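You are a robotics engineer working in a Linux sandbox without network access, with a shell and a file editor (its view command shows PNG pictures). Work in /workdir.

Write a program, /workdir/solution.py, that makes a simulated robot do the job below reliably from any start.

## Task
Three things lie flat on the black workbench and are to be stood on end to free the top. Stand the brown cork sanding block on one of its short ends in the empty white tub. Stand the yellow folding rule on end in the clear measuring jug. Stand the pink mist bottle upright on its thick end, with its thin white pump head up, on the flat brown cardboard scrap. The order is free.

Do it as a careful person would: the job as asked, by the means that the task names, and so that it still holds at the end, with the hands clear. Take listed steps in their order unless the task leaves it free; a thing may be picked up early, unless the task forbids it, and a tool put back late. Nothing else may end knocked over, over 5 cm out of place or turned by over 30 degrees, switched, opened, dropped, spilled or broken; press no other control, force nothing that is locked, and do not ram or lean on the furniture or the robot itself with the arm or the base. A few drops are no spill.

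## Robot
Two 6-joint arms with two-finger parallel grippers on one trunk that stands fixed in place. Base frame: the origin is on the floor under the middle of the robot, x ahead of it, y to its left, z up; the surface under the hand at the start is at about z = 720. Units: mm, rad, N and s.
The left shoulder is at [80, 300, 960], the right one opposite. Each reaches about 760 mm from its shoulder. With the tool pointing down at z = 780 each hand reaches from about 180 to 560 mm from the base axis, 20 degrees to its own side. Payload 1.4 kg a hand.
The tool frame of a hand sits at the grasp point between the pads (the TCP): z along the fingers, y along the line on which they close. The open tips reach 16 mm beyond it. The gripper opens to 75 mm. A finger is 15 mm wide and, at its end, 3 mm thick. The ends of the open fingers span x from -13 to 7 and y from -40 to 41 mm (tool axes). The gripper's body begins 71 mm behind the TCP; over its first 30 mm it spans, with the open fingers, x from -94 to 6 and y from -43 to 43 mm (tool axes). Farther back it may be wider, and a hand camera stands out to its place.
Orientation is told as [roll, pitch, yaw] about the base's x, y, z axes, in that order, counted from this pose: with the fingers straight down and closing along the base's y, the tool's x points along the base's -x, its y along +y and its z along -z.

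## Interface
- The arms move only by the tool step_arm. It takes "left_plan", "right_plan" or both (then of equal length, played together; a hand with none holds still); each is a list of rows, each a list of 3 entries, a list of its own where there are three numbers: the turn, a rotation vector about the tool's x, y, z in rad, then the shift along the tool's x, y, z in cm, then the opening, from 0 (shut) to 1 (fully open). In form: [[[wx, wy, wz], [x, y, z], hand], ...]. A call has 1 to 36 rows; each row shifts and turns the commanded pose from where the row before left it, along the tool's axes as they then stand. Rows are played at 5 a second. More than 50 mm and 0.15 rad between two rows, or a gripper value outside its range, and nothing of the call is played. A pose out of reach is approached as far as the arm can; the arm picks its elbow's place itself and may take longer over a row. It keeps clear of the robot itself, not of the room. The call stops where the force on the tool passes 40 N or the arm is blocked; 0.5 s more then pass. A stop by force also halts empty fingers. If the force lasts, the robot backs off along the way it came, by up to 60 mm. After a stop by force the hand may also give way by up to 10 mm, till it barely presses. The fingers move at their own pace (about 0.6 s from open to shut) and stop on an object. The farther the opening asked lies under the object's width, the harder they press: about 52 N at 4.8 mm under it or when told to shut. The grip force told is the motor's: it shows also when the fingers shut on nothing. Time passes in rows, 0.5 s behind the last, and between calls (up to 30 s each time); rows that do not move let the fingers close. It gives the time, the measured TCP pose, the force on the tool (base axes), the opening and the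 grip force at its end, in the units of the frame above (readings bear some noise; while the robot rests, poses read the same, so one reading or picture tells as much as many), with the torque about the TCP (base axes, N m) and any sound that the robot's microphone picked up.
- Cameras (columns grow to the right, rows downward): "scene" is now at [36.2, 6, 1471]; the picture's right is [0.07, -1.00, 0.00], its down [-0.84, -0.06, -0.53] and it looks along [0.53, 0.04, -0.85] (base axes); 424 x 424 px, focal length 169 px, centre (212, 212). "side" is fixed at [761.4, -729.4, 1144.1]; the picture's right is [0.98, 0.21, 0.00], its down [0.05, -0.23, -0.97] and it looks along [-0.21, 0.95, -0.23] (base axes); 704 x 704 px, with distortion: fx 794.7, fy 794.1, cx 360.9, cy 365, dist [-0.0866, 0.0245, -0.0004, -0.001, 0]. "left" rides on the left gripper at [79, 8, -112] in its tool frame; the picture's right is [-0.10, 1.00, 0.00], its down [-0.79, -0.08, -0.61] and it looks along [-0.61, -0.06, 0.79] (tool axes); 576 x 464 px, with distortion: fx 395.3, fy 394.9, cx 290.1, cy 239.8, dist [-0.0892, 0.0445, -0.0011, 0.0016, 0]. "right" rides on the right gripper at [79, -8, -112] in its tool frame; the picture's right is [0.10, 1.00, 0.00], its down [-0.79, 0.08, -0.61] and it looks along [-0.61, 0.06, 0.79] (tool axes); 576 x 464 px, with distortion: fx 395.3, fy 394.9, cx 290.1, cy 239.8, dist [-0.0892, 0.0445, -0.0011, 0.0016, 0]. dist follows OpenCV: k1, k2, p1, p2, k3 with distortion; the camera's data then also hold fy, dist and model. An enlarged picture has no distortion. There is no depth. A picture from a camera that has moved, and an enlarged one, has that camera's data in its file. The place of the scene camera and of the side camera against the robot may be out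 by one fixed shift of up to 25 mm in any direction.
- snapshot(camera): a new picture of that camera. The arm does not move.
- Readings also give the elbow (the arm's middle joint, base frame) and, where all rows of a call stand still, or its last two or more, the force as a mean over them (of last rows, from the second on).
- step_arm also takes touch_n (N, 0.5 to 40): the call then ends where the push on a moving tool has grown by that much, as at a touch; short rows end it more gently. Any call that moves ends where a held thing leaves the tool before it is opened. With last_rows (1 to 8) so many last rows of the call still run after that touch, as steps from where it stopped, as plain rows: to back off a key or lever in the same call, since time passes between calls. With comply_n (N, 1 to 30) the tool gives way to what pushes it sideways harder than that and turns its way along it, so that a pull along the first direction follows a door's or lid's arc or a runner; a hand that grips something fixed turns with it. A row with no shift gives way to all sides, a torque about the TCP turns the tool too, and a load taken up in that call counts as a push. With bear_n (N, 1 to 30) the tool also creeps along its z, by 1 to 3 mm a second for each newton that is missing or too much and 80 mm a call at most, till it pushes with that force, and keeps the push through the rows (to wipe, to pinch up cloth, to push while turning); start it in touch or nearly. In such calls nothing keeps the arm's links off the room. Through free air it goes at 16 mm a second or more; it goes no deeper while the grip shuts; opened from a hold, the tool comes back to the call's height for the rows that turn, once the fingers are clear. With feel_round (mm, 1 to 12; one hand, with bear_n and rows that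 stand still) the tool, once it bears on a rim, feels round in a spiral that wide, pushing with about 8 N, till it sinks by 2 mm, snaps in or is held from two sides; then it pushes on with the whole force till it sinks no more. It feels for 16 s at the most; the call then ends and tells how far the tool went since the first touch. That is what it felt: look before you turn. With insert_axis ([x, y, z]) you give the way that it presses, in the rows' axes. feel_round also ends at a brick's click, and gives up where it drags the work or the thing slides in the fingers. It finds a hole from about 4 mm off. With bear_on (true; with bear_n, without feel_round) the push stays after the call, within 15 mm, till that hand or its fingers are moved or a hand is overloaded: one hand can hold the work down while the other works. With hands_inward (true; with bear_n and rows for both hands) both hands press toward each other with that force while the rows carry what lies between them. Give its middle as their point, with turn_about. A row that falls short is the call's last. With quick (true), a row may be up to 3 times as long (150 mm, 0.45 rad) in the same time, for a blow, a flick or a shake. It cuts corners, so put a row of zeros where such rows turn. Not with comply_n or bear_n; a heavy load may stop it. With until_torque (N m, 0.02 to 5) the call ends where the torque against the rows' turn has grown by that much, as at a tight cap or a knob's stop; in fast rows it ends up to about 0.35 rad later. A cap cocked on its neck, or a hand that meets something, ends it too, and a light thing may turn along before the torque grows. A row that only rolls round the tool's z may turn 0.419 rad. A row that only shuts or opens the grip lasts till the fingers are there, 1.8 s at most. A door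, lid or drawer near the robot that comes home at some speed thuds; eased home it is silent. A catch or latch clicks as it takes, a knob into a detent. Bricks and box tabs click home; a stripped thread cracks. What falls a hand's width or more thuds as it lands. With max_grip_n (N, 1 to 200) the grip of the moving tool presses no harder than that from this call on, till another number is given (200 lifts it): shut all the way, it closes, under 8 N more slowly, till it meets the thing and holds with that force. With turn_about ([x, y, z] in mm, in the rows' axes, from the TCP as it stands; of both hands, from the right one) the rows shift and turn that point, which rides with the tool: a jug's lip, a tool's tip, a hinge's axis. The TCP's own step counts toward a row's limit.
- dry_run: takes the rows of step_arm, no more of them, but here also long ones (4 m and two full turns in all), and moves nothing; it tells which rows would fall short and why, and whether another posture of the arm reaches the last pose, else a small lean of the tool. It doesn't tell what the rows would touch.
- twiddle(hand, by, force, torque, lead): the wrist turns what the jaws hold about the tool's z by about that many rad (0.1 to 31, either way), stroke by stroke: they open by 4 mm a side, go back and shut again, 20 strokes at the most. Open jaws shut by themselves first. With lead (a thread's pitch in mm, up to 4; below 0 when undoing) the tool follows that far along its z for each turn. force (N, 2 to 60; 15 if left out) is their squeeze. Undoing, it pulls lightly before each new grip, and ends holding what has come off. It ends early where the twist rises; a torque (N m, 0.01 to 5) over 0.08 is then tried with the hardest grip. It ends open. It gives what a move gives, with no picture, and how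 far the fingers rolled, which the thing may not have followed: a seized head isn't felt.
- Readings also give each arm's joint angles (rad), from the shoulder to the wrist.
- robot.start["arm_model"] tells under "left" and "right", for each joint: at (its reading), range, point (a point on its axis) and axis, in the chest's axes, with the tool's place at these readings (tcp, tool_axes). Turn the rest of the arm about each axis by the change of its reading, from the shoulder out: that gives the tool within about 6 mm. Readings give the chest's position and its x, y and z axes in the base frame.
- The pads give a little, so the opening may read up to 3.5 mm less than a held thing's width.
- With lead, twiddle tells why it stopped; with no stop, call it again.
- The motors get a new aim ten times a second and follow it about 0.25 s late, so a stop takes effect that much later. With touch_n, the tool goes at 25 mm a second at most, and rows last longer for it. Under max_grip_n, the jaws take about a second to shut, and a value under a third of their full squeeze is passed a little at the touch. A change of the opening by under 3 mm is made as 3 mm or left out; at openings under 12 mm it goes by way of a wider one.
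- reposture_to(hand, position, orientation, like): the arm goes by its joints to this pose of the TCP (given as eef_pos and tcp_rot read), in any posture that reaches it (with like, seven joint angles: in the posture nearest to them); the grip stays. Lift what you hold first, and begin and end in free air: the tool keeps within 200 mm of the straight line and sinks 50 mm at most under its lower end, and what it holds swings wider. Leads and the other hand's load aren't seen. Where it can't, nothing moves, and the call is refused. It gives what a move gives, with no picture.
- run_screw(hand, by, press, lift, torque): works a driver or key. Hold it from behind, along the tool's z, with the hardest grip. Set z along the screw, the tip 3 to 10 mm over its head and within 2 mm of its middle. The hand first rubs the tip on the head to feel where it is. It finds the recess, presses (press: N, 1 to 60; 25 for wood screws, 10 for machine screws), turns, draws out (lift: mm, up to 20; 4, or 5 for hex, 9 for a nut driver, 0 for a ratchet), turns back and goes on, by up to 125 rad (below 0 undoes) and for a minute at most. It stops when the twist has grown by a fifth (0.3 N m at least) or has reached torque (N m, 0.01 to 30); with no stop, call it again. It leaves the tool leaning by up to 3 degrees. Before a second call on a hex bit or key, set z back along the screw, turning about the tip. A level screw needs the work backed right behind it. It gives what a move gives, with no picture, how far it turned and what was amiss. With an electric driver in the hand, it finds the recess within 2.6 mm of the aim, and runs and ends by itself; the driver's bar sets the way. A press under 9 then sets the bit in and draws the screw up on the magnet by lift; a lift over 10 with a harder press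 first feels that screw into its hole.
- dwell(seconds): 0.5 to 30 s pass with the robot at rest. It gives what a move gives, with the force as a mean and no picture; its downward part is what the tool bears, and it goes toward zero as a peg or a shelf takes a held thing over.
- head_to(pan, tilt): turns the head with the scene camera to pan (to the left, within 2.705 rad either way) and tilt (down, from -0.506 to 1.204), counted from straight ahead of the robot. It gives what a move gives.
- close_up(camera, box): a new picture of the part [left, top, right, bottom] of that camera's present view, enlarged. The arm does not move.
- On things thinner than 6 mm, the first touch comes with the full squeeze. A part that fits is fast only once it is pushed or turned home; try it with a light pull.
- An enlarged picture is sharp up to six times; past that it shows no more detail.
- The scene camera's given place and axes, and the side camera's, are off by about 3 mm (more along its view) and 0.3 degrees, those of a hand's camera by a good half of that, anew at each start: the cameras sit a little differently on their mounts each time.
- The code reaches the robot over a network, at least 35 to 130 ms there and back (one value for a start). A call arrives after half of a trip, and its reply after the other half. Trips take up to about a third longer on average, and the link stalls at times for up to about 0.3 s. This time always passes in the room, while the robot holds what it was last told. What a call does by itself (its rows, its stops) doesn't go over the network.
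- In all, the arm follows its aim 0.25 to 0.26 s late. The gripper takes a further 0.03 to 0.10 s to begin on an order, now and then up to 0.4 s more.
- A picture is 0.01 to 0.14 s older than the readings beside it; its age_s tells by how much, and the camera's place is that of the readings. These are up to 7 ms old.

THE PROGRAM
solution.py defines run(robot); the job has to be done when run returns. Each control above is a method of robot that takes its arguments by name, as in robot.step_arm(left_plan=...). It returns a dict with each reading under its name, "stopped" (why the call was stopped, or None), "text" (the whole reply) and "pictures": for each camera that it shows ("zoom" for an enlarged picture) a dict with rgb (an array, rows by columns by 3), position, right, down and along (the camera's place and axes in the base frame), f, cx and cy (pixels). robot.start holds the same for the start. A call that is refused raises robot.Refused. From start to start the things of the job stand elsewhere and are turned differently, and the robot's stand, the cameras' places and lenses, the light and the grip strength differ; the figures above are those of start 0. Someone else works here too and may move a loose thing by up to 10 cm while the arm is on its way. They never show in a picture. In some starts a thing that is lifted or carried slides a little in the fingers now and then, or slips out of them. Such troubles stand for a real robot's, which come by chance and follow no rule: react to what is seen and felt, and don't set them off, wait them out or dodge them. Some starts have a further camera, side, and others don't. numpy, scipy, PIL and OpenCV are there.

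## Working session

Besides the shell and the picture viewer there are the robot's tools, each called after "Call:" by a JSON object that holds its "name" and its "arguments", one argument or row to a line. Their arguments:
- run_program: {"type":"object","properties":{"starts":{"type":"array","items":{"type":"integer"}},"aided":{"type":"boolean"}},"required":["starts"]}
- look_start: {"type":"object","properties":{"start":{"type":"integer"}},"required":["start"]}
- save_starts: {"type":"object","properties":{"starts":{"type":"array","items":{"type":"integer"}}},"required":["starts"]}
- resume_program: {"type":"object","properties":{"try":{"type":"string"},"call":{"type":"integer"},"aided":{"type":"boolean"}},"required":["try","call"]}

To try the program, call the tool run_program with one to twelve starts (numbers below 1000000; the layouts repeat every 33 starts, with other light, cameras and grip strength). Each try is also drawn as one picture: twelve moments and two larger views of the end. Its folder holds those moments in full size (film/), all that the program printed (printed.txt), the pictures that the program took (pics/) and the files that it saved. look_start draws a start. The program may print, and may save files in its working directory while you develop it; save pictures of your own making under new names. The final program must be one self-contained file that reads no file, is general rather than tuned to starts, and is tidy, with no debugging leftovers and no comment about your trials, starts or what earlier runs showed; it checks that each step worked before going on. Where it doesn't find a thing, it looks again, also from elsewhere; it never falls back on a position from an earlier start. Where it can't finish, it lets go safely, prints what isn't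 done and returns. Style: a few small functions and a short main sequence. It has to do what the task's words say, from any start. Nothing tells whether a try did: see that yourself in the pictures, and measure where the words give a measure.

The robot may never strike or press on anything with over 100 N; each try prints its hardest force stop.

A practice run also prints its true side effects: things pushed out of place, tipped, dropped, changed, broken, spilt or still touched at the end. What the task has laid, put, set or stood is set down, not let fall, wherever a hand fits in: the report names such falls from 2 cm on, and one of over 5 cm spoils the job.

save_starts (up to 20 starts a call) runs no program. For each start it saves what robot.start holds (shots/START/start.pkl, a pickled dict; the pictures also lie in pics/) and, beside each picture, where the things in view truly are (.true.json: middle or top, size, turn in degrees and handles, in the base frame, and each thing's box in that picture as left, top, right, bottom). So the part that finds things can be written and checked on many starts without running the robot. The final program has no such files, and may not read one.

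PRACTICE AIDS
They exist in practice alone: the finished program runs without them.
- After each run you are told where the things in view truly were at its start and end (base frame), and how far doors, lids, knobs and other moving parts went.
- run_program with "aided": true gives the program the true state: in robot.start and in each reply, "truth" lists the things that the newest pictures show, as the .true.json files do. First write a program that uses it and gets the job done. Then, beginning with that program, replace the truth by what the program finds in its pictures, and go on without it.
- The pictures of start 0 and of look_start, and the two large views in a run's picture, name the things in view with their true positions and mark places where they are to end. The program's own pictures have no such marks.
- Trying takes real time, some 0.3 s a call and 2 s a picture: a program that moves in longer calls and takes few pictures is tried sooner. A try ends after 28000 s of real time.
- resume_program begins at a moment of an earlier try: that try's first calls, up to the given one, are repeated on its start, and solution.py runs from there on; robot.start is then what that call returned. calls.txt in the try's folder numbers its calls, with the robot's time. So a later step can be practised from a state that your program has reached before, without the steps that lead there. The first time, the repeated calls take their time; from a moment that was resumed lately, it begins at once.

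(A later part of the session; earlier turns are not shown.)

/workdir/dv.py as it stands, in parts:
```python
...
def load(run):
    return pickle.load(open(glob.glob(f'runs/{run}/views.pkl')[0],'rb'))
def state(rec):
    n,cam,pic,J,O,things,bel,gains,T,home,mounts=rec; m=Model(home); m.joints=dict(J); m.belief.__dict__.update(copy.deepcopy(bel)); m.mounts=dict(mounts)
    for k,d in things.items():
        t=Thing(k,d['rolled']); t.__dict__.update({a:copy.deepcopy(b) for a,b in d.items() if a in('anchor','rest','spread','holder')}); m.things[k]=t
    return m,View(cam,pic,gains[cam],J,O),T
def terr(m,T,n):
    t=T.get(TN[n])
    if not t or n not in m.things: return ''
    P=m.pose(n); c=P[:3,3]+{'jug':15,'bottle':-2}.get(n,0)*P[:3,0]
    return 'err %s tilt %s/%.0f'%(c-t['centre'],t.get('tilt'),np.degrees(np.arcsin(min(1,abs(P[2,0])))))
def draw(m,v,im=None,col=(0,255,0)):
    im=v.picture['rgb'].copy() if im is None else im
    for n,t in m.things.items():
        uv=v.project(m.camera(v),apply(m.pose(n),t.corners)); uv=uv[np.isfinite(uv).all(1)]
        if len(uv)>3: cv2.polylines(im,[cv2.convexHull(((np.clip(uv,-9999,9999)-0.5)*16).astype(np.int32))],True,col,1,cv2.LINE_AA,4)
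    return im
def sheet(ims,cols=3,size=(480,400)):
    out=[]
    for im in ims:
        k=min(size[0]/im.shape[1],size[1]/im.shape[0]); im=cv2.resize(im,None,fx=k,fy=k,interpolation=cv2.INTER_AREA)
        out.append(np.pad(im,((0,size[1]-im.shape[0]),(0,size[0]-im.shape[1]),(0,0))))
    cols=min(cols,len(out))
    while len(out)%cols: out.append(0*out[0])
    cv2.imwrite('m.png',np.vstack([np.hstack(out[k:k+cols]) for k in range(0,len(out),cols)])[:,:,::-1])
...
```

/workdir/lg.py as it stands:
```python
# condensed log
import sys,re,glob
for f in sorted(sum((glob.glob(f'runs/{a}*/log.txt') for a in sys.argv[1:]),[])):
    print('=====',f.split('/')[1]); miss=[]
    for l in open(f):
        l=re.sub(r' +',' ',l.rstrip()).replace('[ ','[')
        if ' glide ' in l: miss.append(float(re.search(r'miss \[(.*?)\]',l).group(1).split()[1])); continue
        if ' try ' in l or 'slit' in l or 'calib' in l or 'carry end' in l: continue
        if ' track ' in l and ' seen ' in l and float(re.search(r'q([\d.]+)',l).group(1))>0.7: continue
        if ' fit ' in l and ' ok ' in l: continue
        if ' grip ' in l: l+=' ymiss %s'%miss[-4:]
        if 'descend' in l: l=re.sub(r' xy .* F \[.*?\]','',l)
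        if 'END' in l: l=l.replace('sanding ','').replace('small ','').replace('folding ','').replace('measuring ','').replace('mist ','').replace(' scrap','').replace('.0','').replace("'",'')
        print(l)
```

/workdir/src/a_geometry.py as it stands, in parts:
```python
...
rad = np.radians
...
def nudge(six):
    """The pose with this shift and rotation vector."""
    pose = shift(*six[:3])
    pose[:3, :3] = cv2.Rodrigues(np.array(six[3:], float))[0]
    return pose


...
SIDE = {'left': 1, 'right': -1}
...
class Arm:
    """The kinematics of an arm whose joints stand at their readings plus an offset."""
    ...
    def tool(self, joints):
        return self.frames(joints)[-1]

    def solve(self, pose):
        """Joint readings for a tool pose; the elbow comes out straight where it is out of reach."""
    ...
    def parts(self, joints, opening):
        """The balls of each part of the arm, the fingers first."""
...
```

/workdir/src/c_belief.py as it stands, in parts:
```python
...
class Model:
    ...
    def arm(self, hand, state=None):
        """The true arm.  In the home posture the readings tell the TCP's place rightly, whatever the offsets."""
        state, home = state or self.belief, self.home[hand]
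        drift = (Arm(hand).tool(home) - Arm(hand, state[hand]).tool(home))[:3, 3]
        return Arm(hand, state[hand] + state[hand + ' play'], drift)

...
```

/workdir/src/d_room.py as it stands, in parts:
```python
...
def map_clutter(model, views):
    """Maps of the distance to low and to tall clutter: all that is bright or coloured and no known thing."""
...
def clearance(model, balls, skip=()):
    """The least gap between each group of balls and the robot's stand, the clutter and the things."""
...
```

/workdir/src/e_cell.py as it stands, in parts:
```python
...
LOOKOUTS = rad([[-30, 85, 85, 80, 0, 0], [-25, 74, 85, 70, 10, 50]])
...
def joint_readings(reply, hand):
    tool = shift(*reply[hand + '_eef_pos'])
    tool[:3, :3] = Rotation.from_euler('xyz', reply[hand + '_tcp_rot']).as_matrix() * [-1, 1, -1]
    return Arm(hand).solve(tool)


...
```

```bash
cd /workdir; python lg.py 014
```

```text
===== 014_start13
[5 p3] SETBACK the left arm has no free way
[5 p3] PLAN block right fetch a-30 b5 u-39 c2.30 [591.5 35.5]
[10 p6] END {block: ([607, 35, 735], 0), tub: ([769, -64, 770], 0), rule: ([655, 375, 737], 0), jug: ([793, 154, 792], 0), bottle: ([450, -4, 737], 90), cardboard: ([487, 159, 722], 0)}
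===== 014_start18
[12 p7] fit left jug NO q0.34 s2 err [-8.6 -0.8 0.5] tilt 0/0
[12 p7] fit left jug NO q0.38 s2 err [-8.6 -0.8 0.5] tilt 0/0
[16 p10] fit left tub NO q0.56 s0 err [-6.1 -1. -0. ] tilt 0/0
[16 p10] fit left tub NO q0.56 s0 err [-6.1 -1. -0. ] tilt 0/0
[29 p17] PLAN block right fetch a-15 b5 u-3 c1.70 [567.3 -153.6]
[42 p22] grip block width 62.6 ymiss [-0.4, 0.2, -1.9, 0.4]
[58 p28] descend 1.8 lag z [-6.1 4.5 -0.7 -0.5 1.4 5.3] err [-0.9 -0.1 1.8] tilt 1/0
[66 p32] PLAN block right direct a25 b0 u-48 c0.43 [541.3 -77.8]
[78 p37] grip block width 61.0 ymiss [0.9, 0.2, -3.6, 1.3]
[90 p43] descend 107.8 lag z [-8.9 9. ] err [0.7 1.4 1.9] tilt 90/89
[106 p47] descend 14.5 lag z [4.1 3.2 -1.9 0.8 1.6 -0.8 -1.2 -3.6 4.5] err [0.8 1.7 0.7] tilt 91/88
[127 p51] descend -3.8 lag z [-2.3 -4.1 -2. 5.6 -2.2 -2.2 3.5 0. -2.8 -1. -2.2 -0.3 3.2] err [0.4 1.2 1.3] tilt 89/89
[136 p56] PLAN rule left fetch a15 b-20 u50 c2.05 [676. 328.8]
[151 p61] grip rule width 16.5 ymiss [1.2, -1.1, 1.2, 0.0]
[165 p67] descend 7.9 lag z [-3.6 -0.5 -0.1 3.5] err [-0.7 -2. -2.5] tilt 2/0
[168 p69] TRUTH folding rule [507.0, 320.0, 747.0] -> [507.0, 321.0, 737.0] -91.0 0
[173 p72] PLAN rule left direct a10 b0 u83 c0.01 [506.7 321.2]
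[185 p77] grip rule width 16.5 ymiss [1.2, 1.0, 0.2, -0.2]
[197 p83] descend 155.6 lag z [-11.8 9. ] err [0.5 -0.6 4.2] tilt 91/89
[219 p87] descend 3.4 lag z [-1.2 -1.7 2.3 -0.6 1.1 -2.9 2.4 0.1 0.1 -3. 3.1 -1.7 -0. 3.1] err [1.3 -1.3 2.9] tilt 91/89
[229 p93] PLAN bottle right direct a25 b0 u-21 c0.33 [401. -102.5]
[243 p98] grip bottle width 34.3 ymiss [-0.9, 2.1, -3.0, 0.7]
[258 p104] descend 5.4 lag z [1.8 1. -1.5 1.3 4.6] err [-1.7 0.4 5.4] tilt 1/89
[269 p111] END {block: ([745, -146, 779], 90), tub: ([742, -147, 770], 0), rule: ([689, 51, 841], 90), jug: ([669, 47, 792], 0), bottle: ([435, 85, 778], 0), cardboard: ([431, 82, 722], 0)}
===== 014_start20
[29 p17] PLAN block right fetch a-20 b0 u-20 c1.81 [540.4 -48.5]
[42 p22] grip block width 61.0 ymiss [0.5, 1.8, -0.1, -1.2]
[58 p28] descend 2.7 lag z [-0.1 0.9 0.5 1.5 2.6 6.4] err [-0.8 2.2 0.7] tilt 2/0
[65 p32] PLAN block right direct a20 b0 u-47 c0.56 [342. -200.2]
[80 p37] grip block width 61.0 ymiss [1.3, -1.4, -1.3, -0.2]
[103 p43] descend -2.7 lag z [-1.7 6.1 -0.5 -0.8 -0.8 -0.4 2.2 -4.4 -0.1 -3.6 -4.5 -1.4 3.6] err [0.6 2.4 0.4] tilt 90/89
[112 p48] PLAN rule left fetch a5 b15 u-1 c1.86 [639. 404.7]
[126 p53] grip rule width 16.5 ymiss [-0.6, -0.0, 0.0, 2.6]
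[143 p59] descend -0.7 lag z [3.2 -0. -1.7 0.1 0.4 3. 6.8] err [0.1 4.1 -0.7] tilt 1/0
[151 p64] PLAN rule left direct a0 b0 u-81 c0.17 [541.9 399.8]
[163 p69] grip rule width 16.5 ymiss [-0.1, -2.4, 1.1, 0.6]
[175 p75] descend 153.7 lag z [-11. 8.] err [1.9 -0.4 0.6] tilt 98/82
[194 p79] descend 13.3 lag z [7. 1.1 1.5 -7.5 4.7 1.6 0.3 2.8 -3.9 1.9 -2.2 4.4] err [0.9 -2.3 -0.1] tilt 91/89
[197 p81] TRUTH folding rule [795.0, 109.0, 855.0] -> [795.0, 109.0, 842.0] 165.0 91
[204 p85] PLAN bottle right direct a30 b0 u-22 c0.39 [400.1 -50.8]
[219 p90] grip bottle width 34.2 ymiss [0.9, 0.4, 0.6, 1.1]
[233 p96] descend 8.0 lag z [-5.3 4.8 1.6 3.6] err [-1.1 1.3 6.1] tilt 1/89
[244 p103] END {block: ([744, -136, 779], 90), tub: ([741, -131, 770], 0), rule: ([797, 108, 841], 90), jug: ([802, 95, 792], 0), bottle: ([502, 169, 778], 0), cardboard: ([500, 169, 722], 0)}
===== 014_start21
[12 p7] fit left jug NO q0.57 s1 err [-0.9 2.6 0.5] tilt 0/0
[12 p7] fit left jug NO q0.57 s1 err [-0.9 2.6 0.5] tilt 0/0
[29 p17] PLAN block left fetch a20 b-10 u37 c1.95 [585.9 30.1]
[30 p17] TRUTH measuring jug [720.0, 80.0, 792.0] -> [708.0, 29.0, 792.0] 72.0 0
[33 p20] track scene jug moved q0.97 s0 err [3.3 0.5 0.5] tilt 0/0
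[33 p20] PLAN block left fetch a20 b-10 u37 c1.96 [586.7 28.7]
[45 p25] grip block width 63.9 ymiss [-0.5, -1.3, 0.7, -1.2]
[46 p25] STOPPED stopped in row 8 (left hand): the held thing left the tool; the commanded pose is now the measured one
[46 p25] SETBACK the left arm did not get through (stopped in row 8 (left hand): the held thing left the tool; the commanded pose is now the measured one)
[53 p28] find block True err [-0.1 -1.7 0. ] tilt 0/0
[53 p28] PLAN block left fetch a25 b-10 u38 c1.97 [606.9 29.3]
[68 p33] grip block width 63.9 ymiss [-4.4, 4.1, 0.5, -1.8]
[69 p33] STOPPED stopped in row 8 (left hand): the held thing left the tool; the commanded pose is now the measured one
[69 p33] SETBACK the left arm did not get through (stopped in row 8 (left hand): the held thing left the tool; the commanded pose is now the measured one)
[76 p36] find block True err [0. -2.2 -0. ] tilt 0/0
[76 p36] PLAN block left fetch a25 b-10 u38 c2.20 [618. 27.8]
[90 p41] grip block width 63.9 ymiss [0.8, 1.8, -1.5, 2.0]
[91 p41] TRUTH measuring jug [708.0, 29.0, 792.0] -> [717.0, 29.0, 792.0] 76.0 0
[99 p47] fit scene jug NO q0.44 s1 err [-5. -1.9 0.5] tilt 0/0
[99 p47] fit scene jug NO q0.44 s1 err [-5. -1.9 0.5] tilt 0/0
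[107 p47] descend -2.5 lag z [-0.1 0.6 -0.3 0.1 -0.2 1.3 5.3] err [2.2 -0.5 -3.2] tilt 1/0
[109 p49] fit scene jug NO q0.43 s1 err [-5. -1.9 0.5] tilt 0/0
[109 p49] fit scene jug NO q0.43 s1 err [-5. -1.9 0.5] tilt 0/0
[114 p51] fit scene jug NO q0.43 s1 err [-5. -1.9 0.5] tilt 0/0
[114 p51] fit scene jug NO q0.43 s1 err [-5. -1.9 0.5] tilt 0/0
[114 p51] PLAN block left direct a35 b0 u49 c0.31 [341.8 400.6]
[119 p54] fit scene jug NO q0.44 s1 err [-5. -1.9 0.5] tilt 0/0
[119 p54] fit scene jug NO q0.44 s1 err [-5. -1.9 0.5] tilt 0/0
[130 p56] grip block width 61.1 ymiss [-3.6, 5.1, -2.9, 2.2]
[152 p62] descend 1.9 lag z [-5. -0.5 4.6 -0.8 0.9 -1.8 -0.6 0.7 1.8 1.8 1.4 5.8] err [1.9 -4. 2. ] tilt 91/89
[154 p64] fit scene rule NO q0.49 s0 err [1.4 -0.5 -0. ] tilt 0/0
[154 p64] fit scene jug NO q0.24 s5 err [-4.8 -1.4 0.5] tilt 0/0
[154 p64] fit scene jug NO q0.24 s5 err [-4.8 -1.4 0.5] tilt 0/0
[160 p66] fit scene jug NO q0.42 s1 err [-4.8 -1.4 0.5] tilt 0/0
[160 p66] fit scene jug NO q0.42 s1 err [-4.8 -1.4 0.5] tilt 0/0
[161 p67] PLAN rule left fetch a10 b15 u-2 c1.71 [652.4 309.5]
[166 p70] fit scene jug NO q0.42 s1 err [-4.8 -1.4 0.5] tilt 0/0
[166 p70] fit scene jug NO q0.42 s1 err [-4.8 -1.4 0.5] tilt 0/0
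[177 p72] grip rule width 16.4 ymiss [-1.1, 0.5, 0.4, -0.3]
[186 p78] fit scene jug NO q0.42 s1 err [-4.8 -1.3 0.5] tilt 0/0
[186 p78] fit scene jug NO q0.42 s1 err [-4.8 -1.3 0.5] tilt 0/0
[193 p78] descend 0.1 lag z [-2.7 5.1 -1.2 -1.2 0.1 3.8] err [2.2 -0.9 0.1] tilt 0/0
[195 p80] fit scene jug NO q0.42 s1 err [-4.8 -1.3 0.5] tilt 0/0
[195 p80] fit scene jug NO q0.42 s1 err [-4.8 -1.3 0.5] tilt 0/0
[200 p82] fit scene jug NO q0.44 s1 err [-4.8 -1.3 0.5] tilt 0/0
[200 p82] fit scene jug NO q0.44 s1 err [-4.8 -1.3 0.5] tilt 0/0
[201 p83] PLAN rule left direct a5 b0 u-82 c0.03 [540.2 360.8]
[205 p86] fit scene jug NO q0.42 s1 err [-4.8 -1.3 0.5] tilt 0/0
[205 p86] fit scene jug NO q0.42 s1 err [-4.8 -1.3 0.5] tilt 0/0
[214 p88] grip rule width 16.4 ymiss [0.8, -1.4, 0.8, -0.6]
[218 p90] STOPPED stopped in row 7 (left hand): the held thing left the tool; the commanded pose is now the measured one
[218 p90] SETBACK the left arm did not get through (stopped in row 7 (left hand): the held thing left the tool; the commanded pose is now the measured one)
[222 p92] fit scene jug NO q0.44 s1 err [-4.9 -1.3 0.5] tilt 0/0
[222 p92] fit scene jug NO q0.44 s1 err [-4.9 -1.3 0.5] tilt 0/0
[224 p94] find rule True err [1.6 -0.2 0. ] tilt 0/0
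[224 p94] PLAN rule left direct a5 b0 u82 c0.03 [591.6 345.8]
[229 p97] fit scene jug NO q0.44 s1 err [-5. -1.2 0.5] tilt 0/0
[229 p97] fit scene jug NO q0.44 s1 err [-5. -1.2 0.5] tilt 0/0
[240 p99] grip rule width 16.4 ymiss [3.3, -2.7, 2.1, -1.0]
[249 p105] fit scene jug NO q0.54 s1 err [-5. -1.2 0.5] tilt 0/0
[249 p105] fit scene jug NO q0.54 s1 err [-5. -1.2 0.5] tilt 0/0
[263 p105] descend 9.3 lag z [-12.5 6.7 7.4 0. 0.5 -0.2 -0.7 1. -1. -0.7 2.2 0.7 4.7] err [1.7 -1. 9. ] tilt 92/89
[265 p107] fit scene jug NO q0.35 s0 err [-5. -1.2 0.5] tilt 0/0
[265 p107] fit scene jug NO q0.35 s0 err [-5. -1.2 0.5] tilt 0/0
[271 p109] fit scene jug NO q0.48 s2 err [-5. -1.2 0.5] tilt 0/0
[271 p109] fit scene jug NO q0.48 s1 err [-5. -1.2 0.5] tilt 0/0
[273 p111] PLAN bottle right direct a30 b0 u-22 c0.28 [400.6 -53.8]
[278 p114] fit scene jug NO q0.48 s2 err [-5. -1.2 0.5] tilt 0/0
[278 p114] fit scene jug NO q0.48 s2 err [-5. -1.2 0.5] tilt 0/0
[287 p116] grip bottle width 34.4 ymiss [1.2, -1.6, 0.5, -2.6]
[296 p122] fit scene jug NO q0.52 s2 err [-5. -0.8 0.5] tilt 0/0
[296 p122] fit scene jug NO q0.52 s2 err [-5. -0.8 0.5] tilt 0/0
[301 p122] descend 8.5 lag z [-1.3 -0.2 0.9 3.9] err [-2.4 3. 7.6] tilt 2/89
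[303 p124] fit scene jug NO q0.49 s2 err [-5. -0.8 0.5] tilt 0/0
[303 p124] fit scene jug NO q0.49 s2 err [-5. -0.8 0.5] tilt 0/0
[309 p126] fit scene jug NO q0.47 s1 err [-5.1 -0.8 0.5] tilt 0/0
[309 p126] fit scene jug NO q0.47 s1 err [-5.1 -0.8 0.5] tilt 0/0
[312 p129] END {block: ([576, -102, 779], 90), tub: ([573, -103, 770], 0), rule: ([713, 13, 841], 90), jug: ([717, 29, 792], 0), bottle: ([492, 241, 778], 0), cardboard: ([483, 240, 722], 0)}
===== 014_start22
[29 p17] PLAN block right fetch a-20 b-10 u-37 c2.03 [570. -6.5]
[35 p20] TRUTH sanding block [571.0, -6.0, 735.0] -> [585.0, -71.0, 735.0] 83.0 0
[36 p21] track right block moved q0.98 s1 err [-1. -1.5 0. ] tilt 0/0
[36 p21] SETBACK the block is not under the hand
[41 p23] PLAN block right fetch a-20 b-5 u-37 c1.95 [584.5 -71.7]
[57 p28] grip block width 62.5 ymiss [0.4, 1.3, -0.2, -0.7]
[73 p34] descend 2.4 lag z [-0.1 0.2 0.1 0.4 2.3 5.9] err [-0.8 3.6 0.6] tilt 2/0
[80 p38] PLAN block right direct a25 b0 u-48 c0.46 [382.2 -203.4]
[93 p43] grip block width 61.0 ymiss [1.0, -1.5, 0.1, 0.9]
[117 p49] descend -5.3 lag z [1.7 -2.8 1. 0.8 -1.3 -0.1 1.6 -0.7 0.5 -0.8 -1.2 0.1 2.2 6.2] err [1.6 0.7 -0.3] tilt 90/89
[126 p54] PLAN rule left fetch a25 b-10 u52 c2.00 [660. 231.1]
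[139 p59] grip rule width 16.6 ymiss [-1.1, -1.9, -0.8, -0.3]
[156 p65] descend -2.5 lag z [-1.1 -0.6 -0. 1.3 0.8 2.1 5.3] err [1.9 1.3 -2. ] tilt 1/1
[164 p70] PLAN rule left direct a0 b0 u-81 c0.41 [422.4 198.6]
[177 p75] grip rule width 16.6 ymiss [0.5, -1.2, 0.7, -0.1]
[201 p81] descend 5.6 lag z [2.9 -3.2 0. 2.1 2.5 -2.1 1.2 -1.9 2.2 -1.7 -0.6 -1.3 0.5 2.7] err [2.2 -3.9 3.2] tilt 91/90
[211 p87] PLAN bottle left fetch a0 b0 u0 c1.36 [400.5 -3. ]
[216 p90] fit scene cardboard NO q0.54 s0 err [1.8 -0.1 -0.1] tilt 0/0
[216 p90] fit scene cardboard NO q0.54 s0 err [1.8 -0.1 -0.1] tilt 0/0
[224 p92] grip bottle width 34.4 ymiss [-1.0, 1.1, 0.4, -1.1]
[240 p98] descend 0.2 lag z [1. -0.8 -2.1 -0.1 0.4 4.2] err [-0.3 -2. -0.8] tilt 89/0
[249 p104] PLAN bottle left direct a30 b0 u-22 c0.16 [381.8 121.5]
[261 p109] grip bottle width 34.4 ymiss [0.6, -0.9, 1.1, -0.1]
[278 p115] descend -0.6 lag z [-0.3 0.8 -0.5 -2.2 -1. 2.6 6.4] err [1.5 -2. -0.6] tilt 1/89
[289 p122] END {block: ([727, -78, 779], 90), tub: ([725, -77, 770], 0), rule: ([810, 138, 841], 90), jug: ([812, 118, 792], 0), bottle: ([499, 340, 778], 0), cardboard: ([495, 338, 722], 0)}
===== 014_start30
[29 p17] PLAN block left fetch a-20 b0 u20 c2.52 [586.1 75. ]
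[41 p22] grip block width 61.2 ymiss [0.4, 0.8, 0.4, -0.8]
[56 p28] descend 5.1 lag z [0.7 -0.4 -0.1 1. 4.7] err [-1.7 -2.6 4.2] tilt 2/0
[63 p32] PLAN block right direct a10 b0 u45 c1.26 [344.6 1.5]
[76 p37] grip block width 61.2 ymiss [-0.7, -0.8, 0.4, 0.1]
[88 p43] descend 102.8 lag z [-7.4 10.8] err [7.8 -1.5 -2.1] tilt 91/89
[103 p47] descend 11.0 lag z [0.6 4.7 -2. 0.9 -1.3 -1.3 1.4 2.9] err [7.3 -1.1 -1.9] tilt 91/89
[106 p49] TRUTH sanding block [766.0, -81.0, 802.0] -> [784.0, -84.0, 779.0] -7.0 90
[112 p52] PLAN rule left fetch a25 b10 u-52 c1.66 [680.2 345.3]
[126 p57] grip rule width 16.6 ymiss [-0.8, 1.8, -3.6, 2.7]
[142 p63] descend 0.3 lag z [-4.1 4. -0.6 1.2 1.9 3.6] err [3.7 -2.3 0.5] tilt 1/0
[150 p68] PLAN rule left direct a0 b0 u-81 c0.08 [543.1 442.8]
[164 p73] grip rule width 16.6 ymiss [-0.7, -0.4, -0.5, -1.1]
[189 p79] descend 2.4 lag z [-9.2 -1.7 1.5 -1.5 5. 5.4 0.2 -0.3 -0.2 0.3 -0.4 0. 1.3 2.2 5.5] err [1.5 -0.2 2. ] tilt 92/89
[192 p81] TRUTH folding rule [777.0, 125.0, 842.0] -> [782.0, 125.0, 842.0] -15.0 90
[199 p85] PLAN bottle left fetch a-5 b0 u1 c1.36 [453.3 -3.4]
[212 p90] grip bottle width 34.3 ymiss [1.1, 1.7, -1.5, 1.7]
[228 p96] descend 1.6 lag z [0.9 0.7 0.2 0.2 1.3 5.1] err [-0.3 -0.9 1.6] tilt 90/0
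[238 p102] PLAN bottle left direct a30 b0 u-22 c0.16 [384.4 -0.1]
[253 p107] grip bottle width 34.5 ymiss [-0.9, -0.7, 0.6, 0.4]
[257 p109] STOPPED stopped in row 8 (left hand): the held thing left the tool; the commanded pose is now the measured one
[257 p109] SETBACK the left arm did not get through (stopped in row 8 (left hand): the held thing left the tool; the commanded pose is now the measured one)
[266 p114] find bottle True err [3.7 -1.2 -0. ] tilt 90/0
[266 p114] PLAN bottle left direct a30 b0 u-22 c0.16 [437.3 -6. ]
[282 p119] grip bottle width 34.3 ymiss [-2.7, 1.0, 1.0, 0.3]
[283 p119] STOPPED stopped in row 8 (left hand): the held thing left the tool; the commanded pose is now the measured one
[283 p119] SETBACK the left arm did not get through (stopped in row 8 (left hand): the held thing left the tool; the commanded pose is now the measured one)
[292 p124] find bottle True err [3.9 -1.7 -0. ] tilt 90/0
[292 p124] PLAN bottle left direct a30 b0 u-22 c0.16 [439.6 -11.5]
[305 p129] grip bottle width 34.3 ymiss [-0.8, 1.1, 1.4, 1.8]
[327 p139] descend 2.6 lag z [-1. 0.3 0.8 -0.2 1.7 5.8] err [1.5 -3.1 1.7] tilt 2/88
[338 p146] END {block: ([784, -84, 779], 90), tub: ([771, -84, 770], 0), rule: ([781, 125, 841], 90), jug: ([785, 121, 792], 0), bottle: ([517, 314, 778], 0), cardboard: ([507, 311, 722], 0)}
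```

```bash
cd /workdir; cat > t_fr3.py <<'EOF'
from dv import *
from scipy.optimize import minimize
np.set_printoptions(precision=2)
def seqs(pat):
  S=[]
  for f in sorted(glob.glob(f'runs/{pat}*/moves.pkl')):
    start,moves=pickle.load(open(f,'rb'))
    for h in SIDE:
        q0=joint_readings(start,h); cmd=Arm(h).tool(q0); L=[]
        for k,r,off,held,T in moves:
            if h+'_plan' not in k: continue
            path=[]
            for w,s,o in k[h+'_plan']: cmd=cmd@nudge(np.r_[np.array(s)*10,w]); path.append(Arm(h).solve(cmd))
            q=joint_readings(r,h); still=not np.abs([x[:2] for x in k[h+'_plan']]).any()
            L.append(dict(a=np.degrees(path[-1]),path=np.degrees(path),q=np.degrees(q),q0=np.degrees(q0),n=len(path),still=still,stop=bool(r['stopped']),held=(list(held)+[''])[0] if r[h+'_width']<70 and k[h+'_plan'][-1][2]==0 else '',z=r[h+'_eef_pos'][2],h=h,run=f))
            if r['stopped']: cmd=Arm(h).tool(q)
            q0=q
        S.append(L)
  return S
if __name__=='__main__':
  S=seqs('01[34]'); R=[c for L in S for c in L if not c['still'] and not c['stop']]
  for j in range(6):
    print('joint',j)
    for lab,sel in (('short',lambda c:c['n']<=3),('mid',lambda c:3<c['n']<=10),('long',lambda c:c['n']>10)):
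      for held in (False,True):
        s=''
        for lo,hi in ((-999,-3),(-3,-0.8),(-0.8,-0.2),(-0.2,0.2),(0.2,0.8),(0.8,3),(3,999)):
            d=[c['a'][j]-c['q'][j] for c in R if sel(c) and bool(c['held'])==held and lo<=c['q'][j]-c['q0'][j]<hi]
            s+=' | %5.2f %.2f %3d'%(np.median(d),np.std(d),len(d)) if len(d)>3 else ' |'+' '*15
        print('  %5s %d'%(lab,held),s)
EOF
python t_fr3.py
```

```text
joint 0
  short 0  |                | -0.13 0.05   6 | -0.16 0.15  51 | -0.00 0.20  92 |  0.18 0.16  58 |  0.13 0.13  16 |               
  short 1  |                |                | -0.12 0.16  40 |  0.01 0.15 295 |  0.08 0.11  32 |  0.19 0.12   4 |               
    mid 0  | -0.22 0.11  10 | -0.14 0.10   8 | -0.16 0.10  21 |  0.01 0.16  32 |  0.15 0.11  13 |  0.16 0.12  12 |  0.22 0.15  18
    mid 1  |                |                | -0.13 0.12   7 |  0.01 0.13  44 |                |  0.20 0.18   6 |  0.18 0.08   5
   long 0  | -0.21 0.16  72 |                |                |                |                |                |  0.28 0.18  80
   long 1  | -0.23 0.23  27 |                |                |                |                |                |  0.21 0.17  29
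joint 1
  short 0  | -0.54 0.14   4 | -0.67 0.22 128 | -0.65 0.32  65 | -0.54 0.28  23 |                |                |               
  short 1  | -0.35 0.11   5 | -0.41 0.32 121 | -0.51 0.39 129 | -0.42 0.78  90 |  1.63 0.53  16 |  1.29 0.36  10 |               
    mid 0  | -0.72 0.25  54 |                |                |                |                |                |  0.95 0.30  59
    mid 1  | -0.22 0.28   6 | -0.22 0.34  11 |                |                |                |  1.11 0.14   4 |  1.37 0.35  44
   long 0  | -0.57 0.27  73 |                |                |                |                |                |  0.47 0.27  79
   long 1  | -0.46 0.38  26 |                |                |                |                |                |  1.02 0.45  33
joint 2
  short 0  | -0.24 0.27   6 | -0.31 0.48  56 | -0.39 0.45  26 | -0.02 0.47  34 |  0.26 0.46  39 |  0.10 0.43  62 |               
  short 1  |                | -0.73 0.74  24 | -0.62 0.51  37 | -0.04 0.59 150 |  0.12 0.51  60 |  0.15 0.58  86 |  0.40 0.53  12
    mid 0  | -0.11 0.63  13 |  0.05 0.37  30 | -0.37 0.40   5 |                | -0.05 0.22   7 |  0.25 0.45  23 |  0.28 0.39  33
    mid 1  | -0.20 0.61   6 | -0.12 0.49  20 |                | -0.04 0.36   7 |  0.10 0.29   7 |  0.08 0.52  13 |  0.03 0.57  13
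   long 0  | -0.46 0.44  63 |  0.08 0.21   6 |                |                |  0.24 0.23   7 | -0.07 0.21   4 |  0.34 0.30  68
   long 1  | -0.82 0.87  27 |                |                |                |                |                |  0.13 0.46  29
joint 3
  short 0  | -0.20 0.35  10 | -0.18 0.39 127 | -0.17 0.31  45 | -0.16 0.34  22 | -0.21 0.43  12 |  0.10 0.28   7 |               
  short 1  | -1.00 1.00  44 | -1.13 0.79 136 | -0.75 0.80  81 | -0.87 0.63  70 | -0.41 0.65  18 | -0.35 0.76  18 | -0.74 0.46   4
    mid 0  | -0.44 0.36  18 | -0.00 0.35  18 |  0.03 0.23  13 |  0.34 0.13   4 |  0.24 0.34   7 | -0.02 0.35  13 |  0.13 0.49  41
    mid 1  | -0.66 0.85  12 | -1.64 0.78  12 |                |                |                |  0.13 0.35   6 | -0.17 0.47  39
   long 0  | -0.13 0.33  62 | -0.04 0.14   4 |  0.01 0.16   9 |                |                |                |  0.30 0.29  71
   long 1  | -1.25 0.78  43 |                |                |                |                |                |  0.17 0.56  12
joint 4
  short 0  |                |                | -0.31 0.15  36 |  0.05 0.29 147 |  0.22 0.17  39 |                |               
  short 1  |                | -0.10 0.30   7 | -0.18 0.26  72 |  0.02 0.39 215 |  0.20 0.26  71 |  0.27 0.70   6 |               
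    mid 0  | -0.32 0.11   5 | -0.14 0.27   5 | -0.14 0.20  28 | -0.00 0.19  33 |  0.19 0.15  23 |  0.19 0.22  11 |  0.27 0.12   9
    mid 1  | -0.58 0.50   4 | -0.23 0.28   7 |  0.37 0.26  15 | -0.00 0.34  22 | -0.08 0.38  16 |                |               
   long 0  | -0.36 0.19  42 |  0.01 0.21  15 | -0.17 0.18   9 |  0.10 0.15   9 |  0.06 0.13   9 |  0.08 0.22  17 |  0.38 0.21  51
   long 1  | -0.40 0.40  27 |                |                |                |                |  0.09 0.30   6 |  0.43 0.40  21
joint 5
  short 0  |                | -0.27 0.16   8 | -0.29 0.18  49 | -0.01 0.31  88 |  0.22 0.14  55 |  0.39 0.21  23 |               
  short 1  |                |                | -0.24 0.21  46 |  0.01 0.21 276 |  0.12 0.16  41 |  0.31 0.37   4 |               
    mid 0  | -0.27 0.31  10 | -0.14 0.20  10 | -0.23 0.17  16 |  0.02 0.21  33 |  0.10 0.19  20 |  0.17 0.16  15 |  0.24 0.16  10
    mid 1  |                |                | -0.06 0.16  12 | -0.00 0.21  36 |  0.06 0.08   6 |                |  0.33 0.13  10
   long 0  | -0.33 0.20  56 | -0.29 0.34   5 |  0.00 0.20  12 |  0.06 0.26   5 |  0.11 0.17  15 | -0.07 0.22   9 |  0.31 0.23  50
   long 1  | -0.28 0.24  29 |                |                |                |                |                |  0.28 0.22  30
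```

```bash
cd /workdir; cat > t_fr4.py <<'EOF'
from t_fr3 import *
S=seqs('01[34]')
for L in S:
    for c in L:
        A=Arm(c['h']); T=A.tool(rad(c['q'])); c['J']=np.stack([(A.tool(rad(c['q']+0.1*np.eye(6)[j]))-T)[:3,3]*10 for j in range(6)],1)
        c['tq']=np.array([0,0,1])@c['J']
def sim(F,slack,g,glong,load=None):
    E=[]
    for L in S:
        lag=np.zeros(6); b=np.zeros(6); pa=None
        for c in L:
            if c['stop']: continue
            if not c['still']:
                dq=c['q']-c['q0']
                if c['n']>5: dq=np.where(np.abs(c['path'][-1]-c['path'][-5])>1.5,c['path'][-1]-c['path'][-5],dq)
                lag=np.clip(lag+F*dq/slack,-F,F)
            e=c['a']-c['q']-lag-b
            if load is not None and c['held']: e=e-load[0][c['held']]*c['tq']*load[1]
            if not c['still'] and c['n']<=8 and not(c['held'] and c['z']<770 or c['held']=='rule' and c['z']<935 and c['q'][3]<20 or c['held'] and c['z']<830 and c['q'][3]<20 and abs(c['q'][1]-c['q0'][1])<0.3): E.append(np.r_[c['J']@e,bool(c['held'])])
            if not c['still']: b=b+(g if c['n']<=10 else glong)*e
    E=np.array(E); return [np.sqrt((E[E[:,3]==k,:3]**2).mean(0)) for k in (0,1)],[np.percentile(np.abs(E[E[:,3]==k,2]),99) for k in (0,1)]
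F0=np.array([0.14,0.68,0.42,0.27,0.28,0.2])
for g,gl in ((1,1),(0.7,0.7),(0.5,0.5),(0.35,0.35),(0.5,0.2),(0.2,0.2),(0,0)): print(g,gl,sim(F0,0.13,g,gl))
for F in (F0*[1,1.2,1,1,1,1],F0*[1,1,0.6,1,1,1],F0*[1,1,1,0.5,1,1],F0*[1,1.2,0.6,0.6,0.8,1],F0*[1,1.1,0.5,0.5,0.6,1]): print(F,sim(F,0.13,0.5,0.5))
for s in (0.05,0.25,0.5,1): print(s,sim(F0*[1,1.1,0.6,0.6,0.8,1],s,0.5,0.5))
EOF
python t_fr4.py
```

```text
1 1 ([array([1.83, 1.3 , 2.2 ]), array([1.69, 1.47, 5.56])], [np.float64(7.9823798093596245), np.float64(19.594872354405744)])
0.7 0.7 ([array([1.58, 1.2 , 1.98]), array([1.66, 1.35, 5.33])], [np.float64(7.505296293672264), np.float64(17.02302330080706)])
0.5 0.5 ([array([1.51, 1.2 , 1.95]), array([1.66, 1.3 , 5.3 ])], [np.float64(7.4960734847470505), np.float64(18.38902358735638)])
0.35 0.35 ([array([1.52, 1.25, 1.98]), array([1.71, 1.29, 5.43])], [np.float64(8.045565742417988), np.float64(19.0708416462502)])
0.5 0.2 ([array([1.6 , 1.28, 2.05]), array([1.72, 1.32, 5.58])], [np.float64(7.510099698638119), np.float64(18.899526887939796)])
0.2 0.2 ([array([1.63, 1.38, 2.06]), array([1.85, 1.31, 5.88])], [np.float64(8.077856466686676), np.float64(20.079474401428104)])
0 0 ([array([1.7 , 1.23, 1.86]), array([ 3.24,  1.78, 11.44])], [np.float64(5.742291403619416), np.float64(28.42352283254918)])
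[0.14 0.82 0.42 0.27 0.28 0.2 ] ([array([1.51, 1.2 , 2.19]), array([1.55, 1.27, 4.92])], [np.float64(9.275156499410677), np.float64(19.250384556216858)])
[0.14 0.68 0.25 0.27 0.28 0.2 ] ([array([1.3 , 1.07, 1.95]), array([1.58, 1.26, 5.32])], [np.float64(8.832031983005782), np.float64(17.043370378359175)])
[0.14 0.68 0.42 0.14 0.28 0.2 ] ([array([1.6 , 1.27, 1.92]), array([1.57, 1.28, 5.27])], [np.float64(7.403934233528576), np.float64(18.709140802495092)])
[0.14 0.82 0.25 0.16 0.22 0.2 ] ([array([1.3 , 1.09, 2.21]), array([1.35, 1.18, 4.88])], [np.float64(10.959236602742372), np.float64(18.246944105726858)])
[0.14 0.75 0.21 0.14 0.17 0.2 ] ([array([1.33, 1.1 , 2.1 ]), array([1.36, 1.18, 5.05])], [np.float64(10.439924707609444), np.float64(17.361152372323836)])
0.05 ([array([1.33, 1.11, 2.11]), array([1.38, 1.4 , 5.16])], [np.float64(9.954067697984131), np.float64(17.861887471583643)])
0.25 ([array([1.34, 1.16, 2.09]), array([1.44, 1.17, 5.25])], [np.float64(10.07786496079759), np.float64(18.62428300207509)])
0.5 ([array([1.49, 1.27, 2.14]), array([1.48, 1.22, 5.82])], [np.float64(9.934814415576938), np.float64(20.310147862539235)])
1 ([array([1.64, 1.35, 2.18]), array([1.56, 1.29, 6.57])], [np.float64(9.722354280148565), np.float64(23.95959396302024)])
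```

```bash
cd /workdir; cat > t_fr5.py <<'EOF'
from t_fr3 import *
np.set_printoptions(precision=0)
for L in seqs(sys.argv[1]):
    s=''
    for c in L:
        A=Arm(c['h']); d=(A.tool(rad(c['a']))-A.tool(rad(c['q'])))[:3,3]; dz=(A.tool(rad(c['q']))-A.tool(rad(c['q0'])))[2,3]
        if c['held']: s+=(' ' if s else c['held']+': ')+'%s%+.0f(%+.0f)'%('' if c['n']<=3 else 'n%d'%c['n'],dz,d[2])
        elif s: print(s); s=''
EOF
python t_fr5.py 014_start18; python t_fr5.py 014_start20; python t_fr5.py 014_start30;  python t_fr5.py 014_start22
```

```text
rule: n8+50(+23) n17+188(+6) n32-189(-1) -5(+1) -15(+1) -4(-0) -0(-0) +0(+3)
rule: n8+51(+11) n23+364(+27) n8-77(+5) -13(+32) +6(+23) -1(+25) +4(+31) +3(+28) +6(+9) -8(+5) -16(+7) -11(+5) -18(+5) -13(+4) -19(+7) -10(+5) -17(+5) -15(+4) -18(+7) -9(+4) -9(+6) -2(+4) -1(+1) +0(+4)
block: n8+56(+12) n11+25(+10) n8-48(-3) -12(+12) -7(-5) -9(-4) -4(-4) -2(-6) -0(-10) +0(-5)
block: n8+55(+11) n25+470(+9) n17-318(-3) -6(+22) +4(+13) +0(+13) -0(+24) +7(+22) +3(+1) -15(-7) -20(-5) -12(-5) -14(-7) -17(-6) -15(-5) -17(-1) +4(-6) +1(-2) n11+98(+20) +9(+21) +2(-6) -12(-3) -16(-4) -12(-2) -7(-8) n5-22(-5) -15(-3) -9(-7) -18(-7) -7(+1) -2(-4) -5(-4) -2(-6) -0(-10) +0(-7)
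bottle: n7+44(+8) n26+142(+20) n13-99(+4) +6(+18) -11(+6) -6(+5) -1(-0) -1(-3) +1(+1)
rule: n8+55(+18) n6+31(+16) n7-56(+12) +2(+1) n5-21(-2) -6(-1) -2(+1) -4(-1) -1(-5) -0(-9) +0(-3)
rule: n8+50(+16) n23+456(+21) n12-154(+16) -15(+36) +4(+12) +0(+12) -2(+34) +15(+35) +1(+11) n5-21(+5) -14(+4) -24(+12) -3(+14) -18(+13) -16(+10) -12(+3) -22(+14) -9(+12) -19(+12) +2(+7) +0(+11)
block: n8+54(+14) n25+44(+2) n8-71(-1) +2(+6) -17(-1) -4(-2) -3(-3) -3(-4) -0(-8) +0(-2)
block: n7+43(+5) n21+357(+4) n21-212(+3) +9(+19) -7(-7) n5-21(-7) -15(-6) -14(-5) -14(-5) -12(-7) -21(-3) +0(-3) -8(+1) -5(+2) -1(-1) +1(-6) +1(-4)
bottle: n7+45(+8) n26+157(+23) n13-128(+7) -11(+21) -0(+2) -7(+6) -2(+2) +0(+5)
block: n8+58(+14) n15+122(+11) n11-148(-4) -1(-3) -19(-4) -4(-4) -3(-5) -0(-8) +0(-4)
rule: n8+52(+20) n32+201(+10) n28-224(-2) -5(+12) -10(+2) -9(-1) -2(-0) -3(-1) -2(-3) +1(+0)
rule: n8+52(+12) n32+526(+29) n13-205(+11) -22(+29) -8(+31) -12(+22) -18(+23) -9(+9) n5-15(+4) n5-20(+4) -16(+4) -15(+4) -15(+4) -16(+5) -4(+5) -3(+3) -3(+2) -1(-1) +1(+4)
bottle: n8+54(+13) n11+26(+9) n8-46(-3) -3(-1) -18(-5) -5(-5) -4(-4) -3(-6) -0(-10) +0(-5)
bottle: n8+48(+10) n22+48(+203)
bottle: n8+50(+10)
bottle: n8+49(+13) n22+247(+17) n15-202(-0) n4+20(+8) n5-16(+8) -1(+9) -9(+1) -3(-0) -5(+1) -2(-1) +0(-6) +1(-0)
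block: n8+52(+9) n24+424(+12) n16-284(-5) +1(+19) +2(-9) -0(-9) -4(+22) +11(+18) -0(+4) -12(-7) n5-23(-5) -13(-6) -18(-4) -16(-3) -13(+2) -3(-8) -1(-4)
rule: n8+53(+18) n9+24(+10) n7-45(+1) -3(+2) -18(+0) -3(+2) -3(-1) -4(+0) -3(-1) -1(-4) +0(+1)
rule: n8+49(+11) n22+442(+28) n14-142(+13) -2(+2) -21(+6) -12(+13) -13(+11) -14(+9) -19(+11) -11(+3) -18(+12) -11(+10) -19(+9) -14(+10) -5(+8) -2(+9) -2(+7) +2(+7)
bottle: n8+51(+13) n7+20(+9) n6-42(+6) -0(+0) -20(-2) -5(+0) -2(-1) -4(-2) -0(-6) -0(-2)
bottle: n7+42(+13) n18+308(+18) n20-277(+2) +2(+11) -9(+1) -5(+2) -6(+5) -3(+4) -0(-0) -0(-5) +1(+0)
block: n8+56(+15) n21+232(+6) n21-258(-2) -4(-2) -18(-2) -4(-2) -4(-2) -2(-4) -0(-8) +1(-2)
block: n7+45(+7) n21+374(+8) n21-209(+2) +2(-0) -19(-3) -11(-4) -15(-5) -17(-4) -13(-4) -13(-5) -17(-4) -3(+1) -5(-3) -4(-3) -3(-5) -2(-7) -0(-9) +0(-3)
```

```bash
cd /workdir; cat > t_13.py <<'EOF'
from dv import *
V=load(sys.argv[1]); i=int(sys.argv[2]); m,_,T=state(V[i+1]); views=[state(V[k])[1] for k in (i-1,i)]; m.joints=views[0].joints
m.clutter=map_clutter(m,views)
print({n:terr(m,T,n) for n in m.things})
im=np.zeros(m.clutter[0].shape+(3,),np.uint8); im[m.clutter[0]==0]=(90,90,90); im[m.clutter[1]==0]=(255,60,60)
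im=cv2.resize(im[::-1,::-1],None,fx=3,fy=3,interpolation=0)
sheet([draw(m,v) for v in views]+[im],cols=3,size=(600,600))
for t in np.linspace(0,1,8):
    q=m.joints['left']*(1-t)+t*LOOKOUTS[0]; print(np.array([clearance(m,p) for p in m.arm('left').parts(q,75)]),m.arm('left').tool(q)[:3,3])
EOF
python t_13.py 014_start13 1
```

```text
{'tub': 'err [-21.8   3.9  -0. ] tilt 0/0'}
[-16.    5.  -18.  -32.  -10.  -40.  -30.   10.2] [224.9 494.5 973.3]
[-10.  35.  -8.  -7. -12. -25. -45.  10.] [264.3 461.5 975.1]
[ 15.   61.6  27.   28.  -17.    5.  -45.    8.9] [297.  420.4 976.6]
[ 50.   80.   57.   58.6 -22.   36.5 -33.8   7.2] [321.5 372.8 977.7]
[ 76.3  85.   87.   83.  -22.   60.  -40.    7.2] [336.2 320.1 978.5]
[ 95.   83.4  92.1  88.  -17.   70.  -45.    7.2] [340.3 264.5 978.9]
[ 95.   96.1  97.4  94.5 -17.   75.4 -45.    8.9] [333.  208.1 979. ]
[ 97.7 119.7 105.5 109.6   3.5  94.4 -19.5  10. ] [314.3 153.2 978.7]
```

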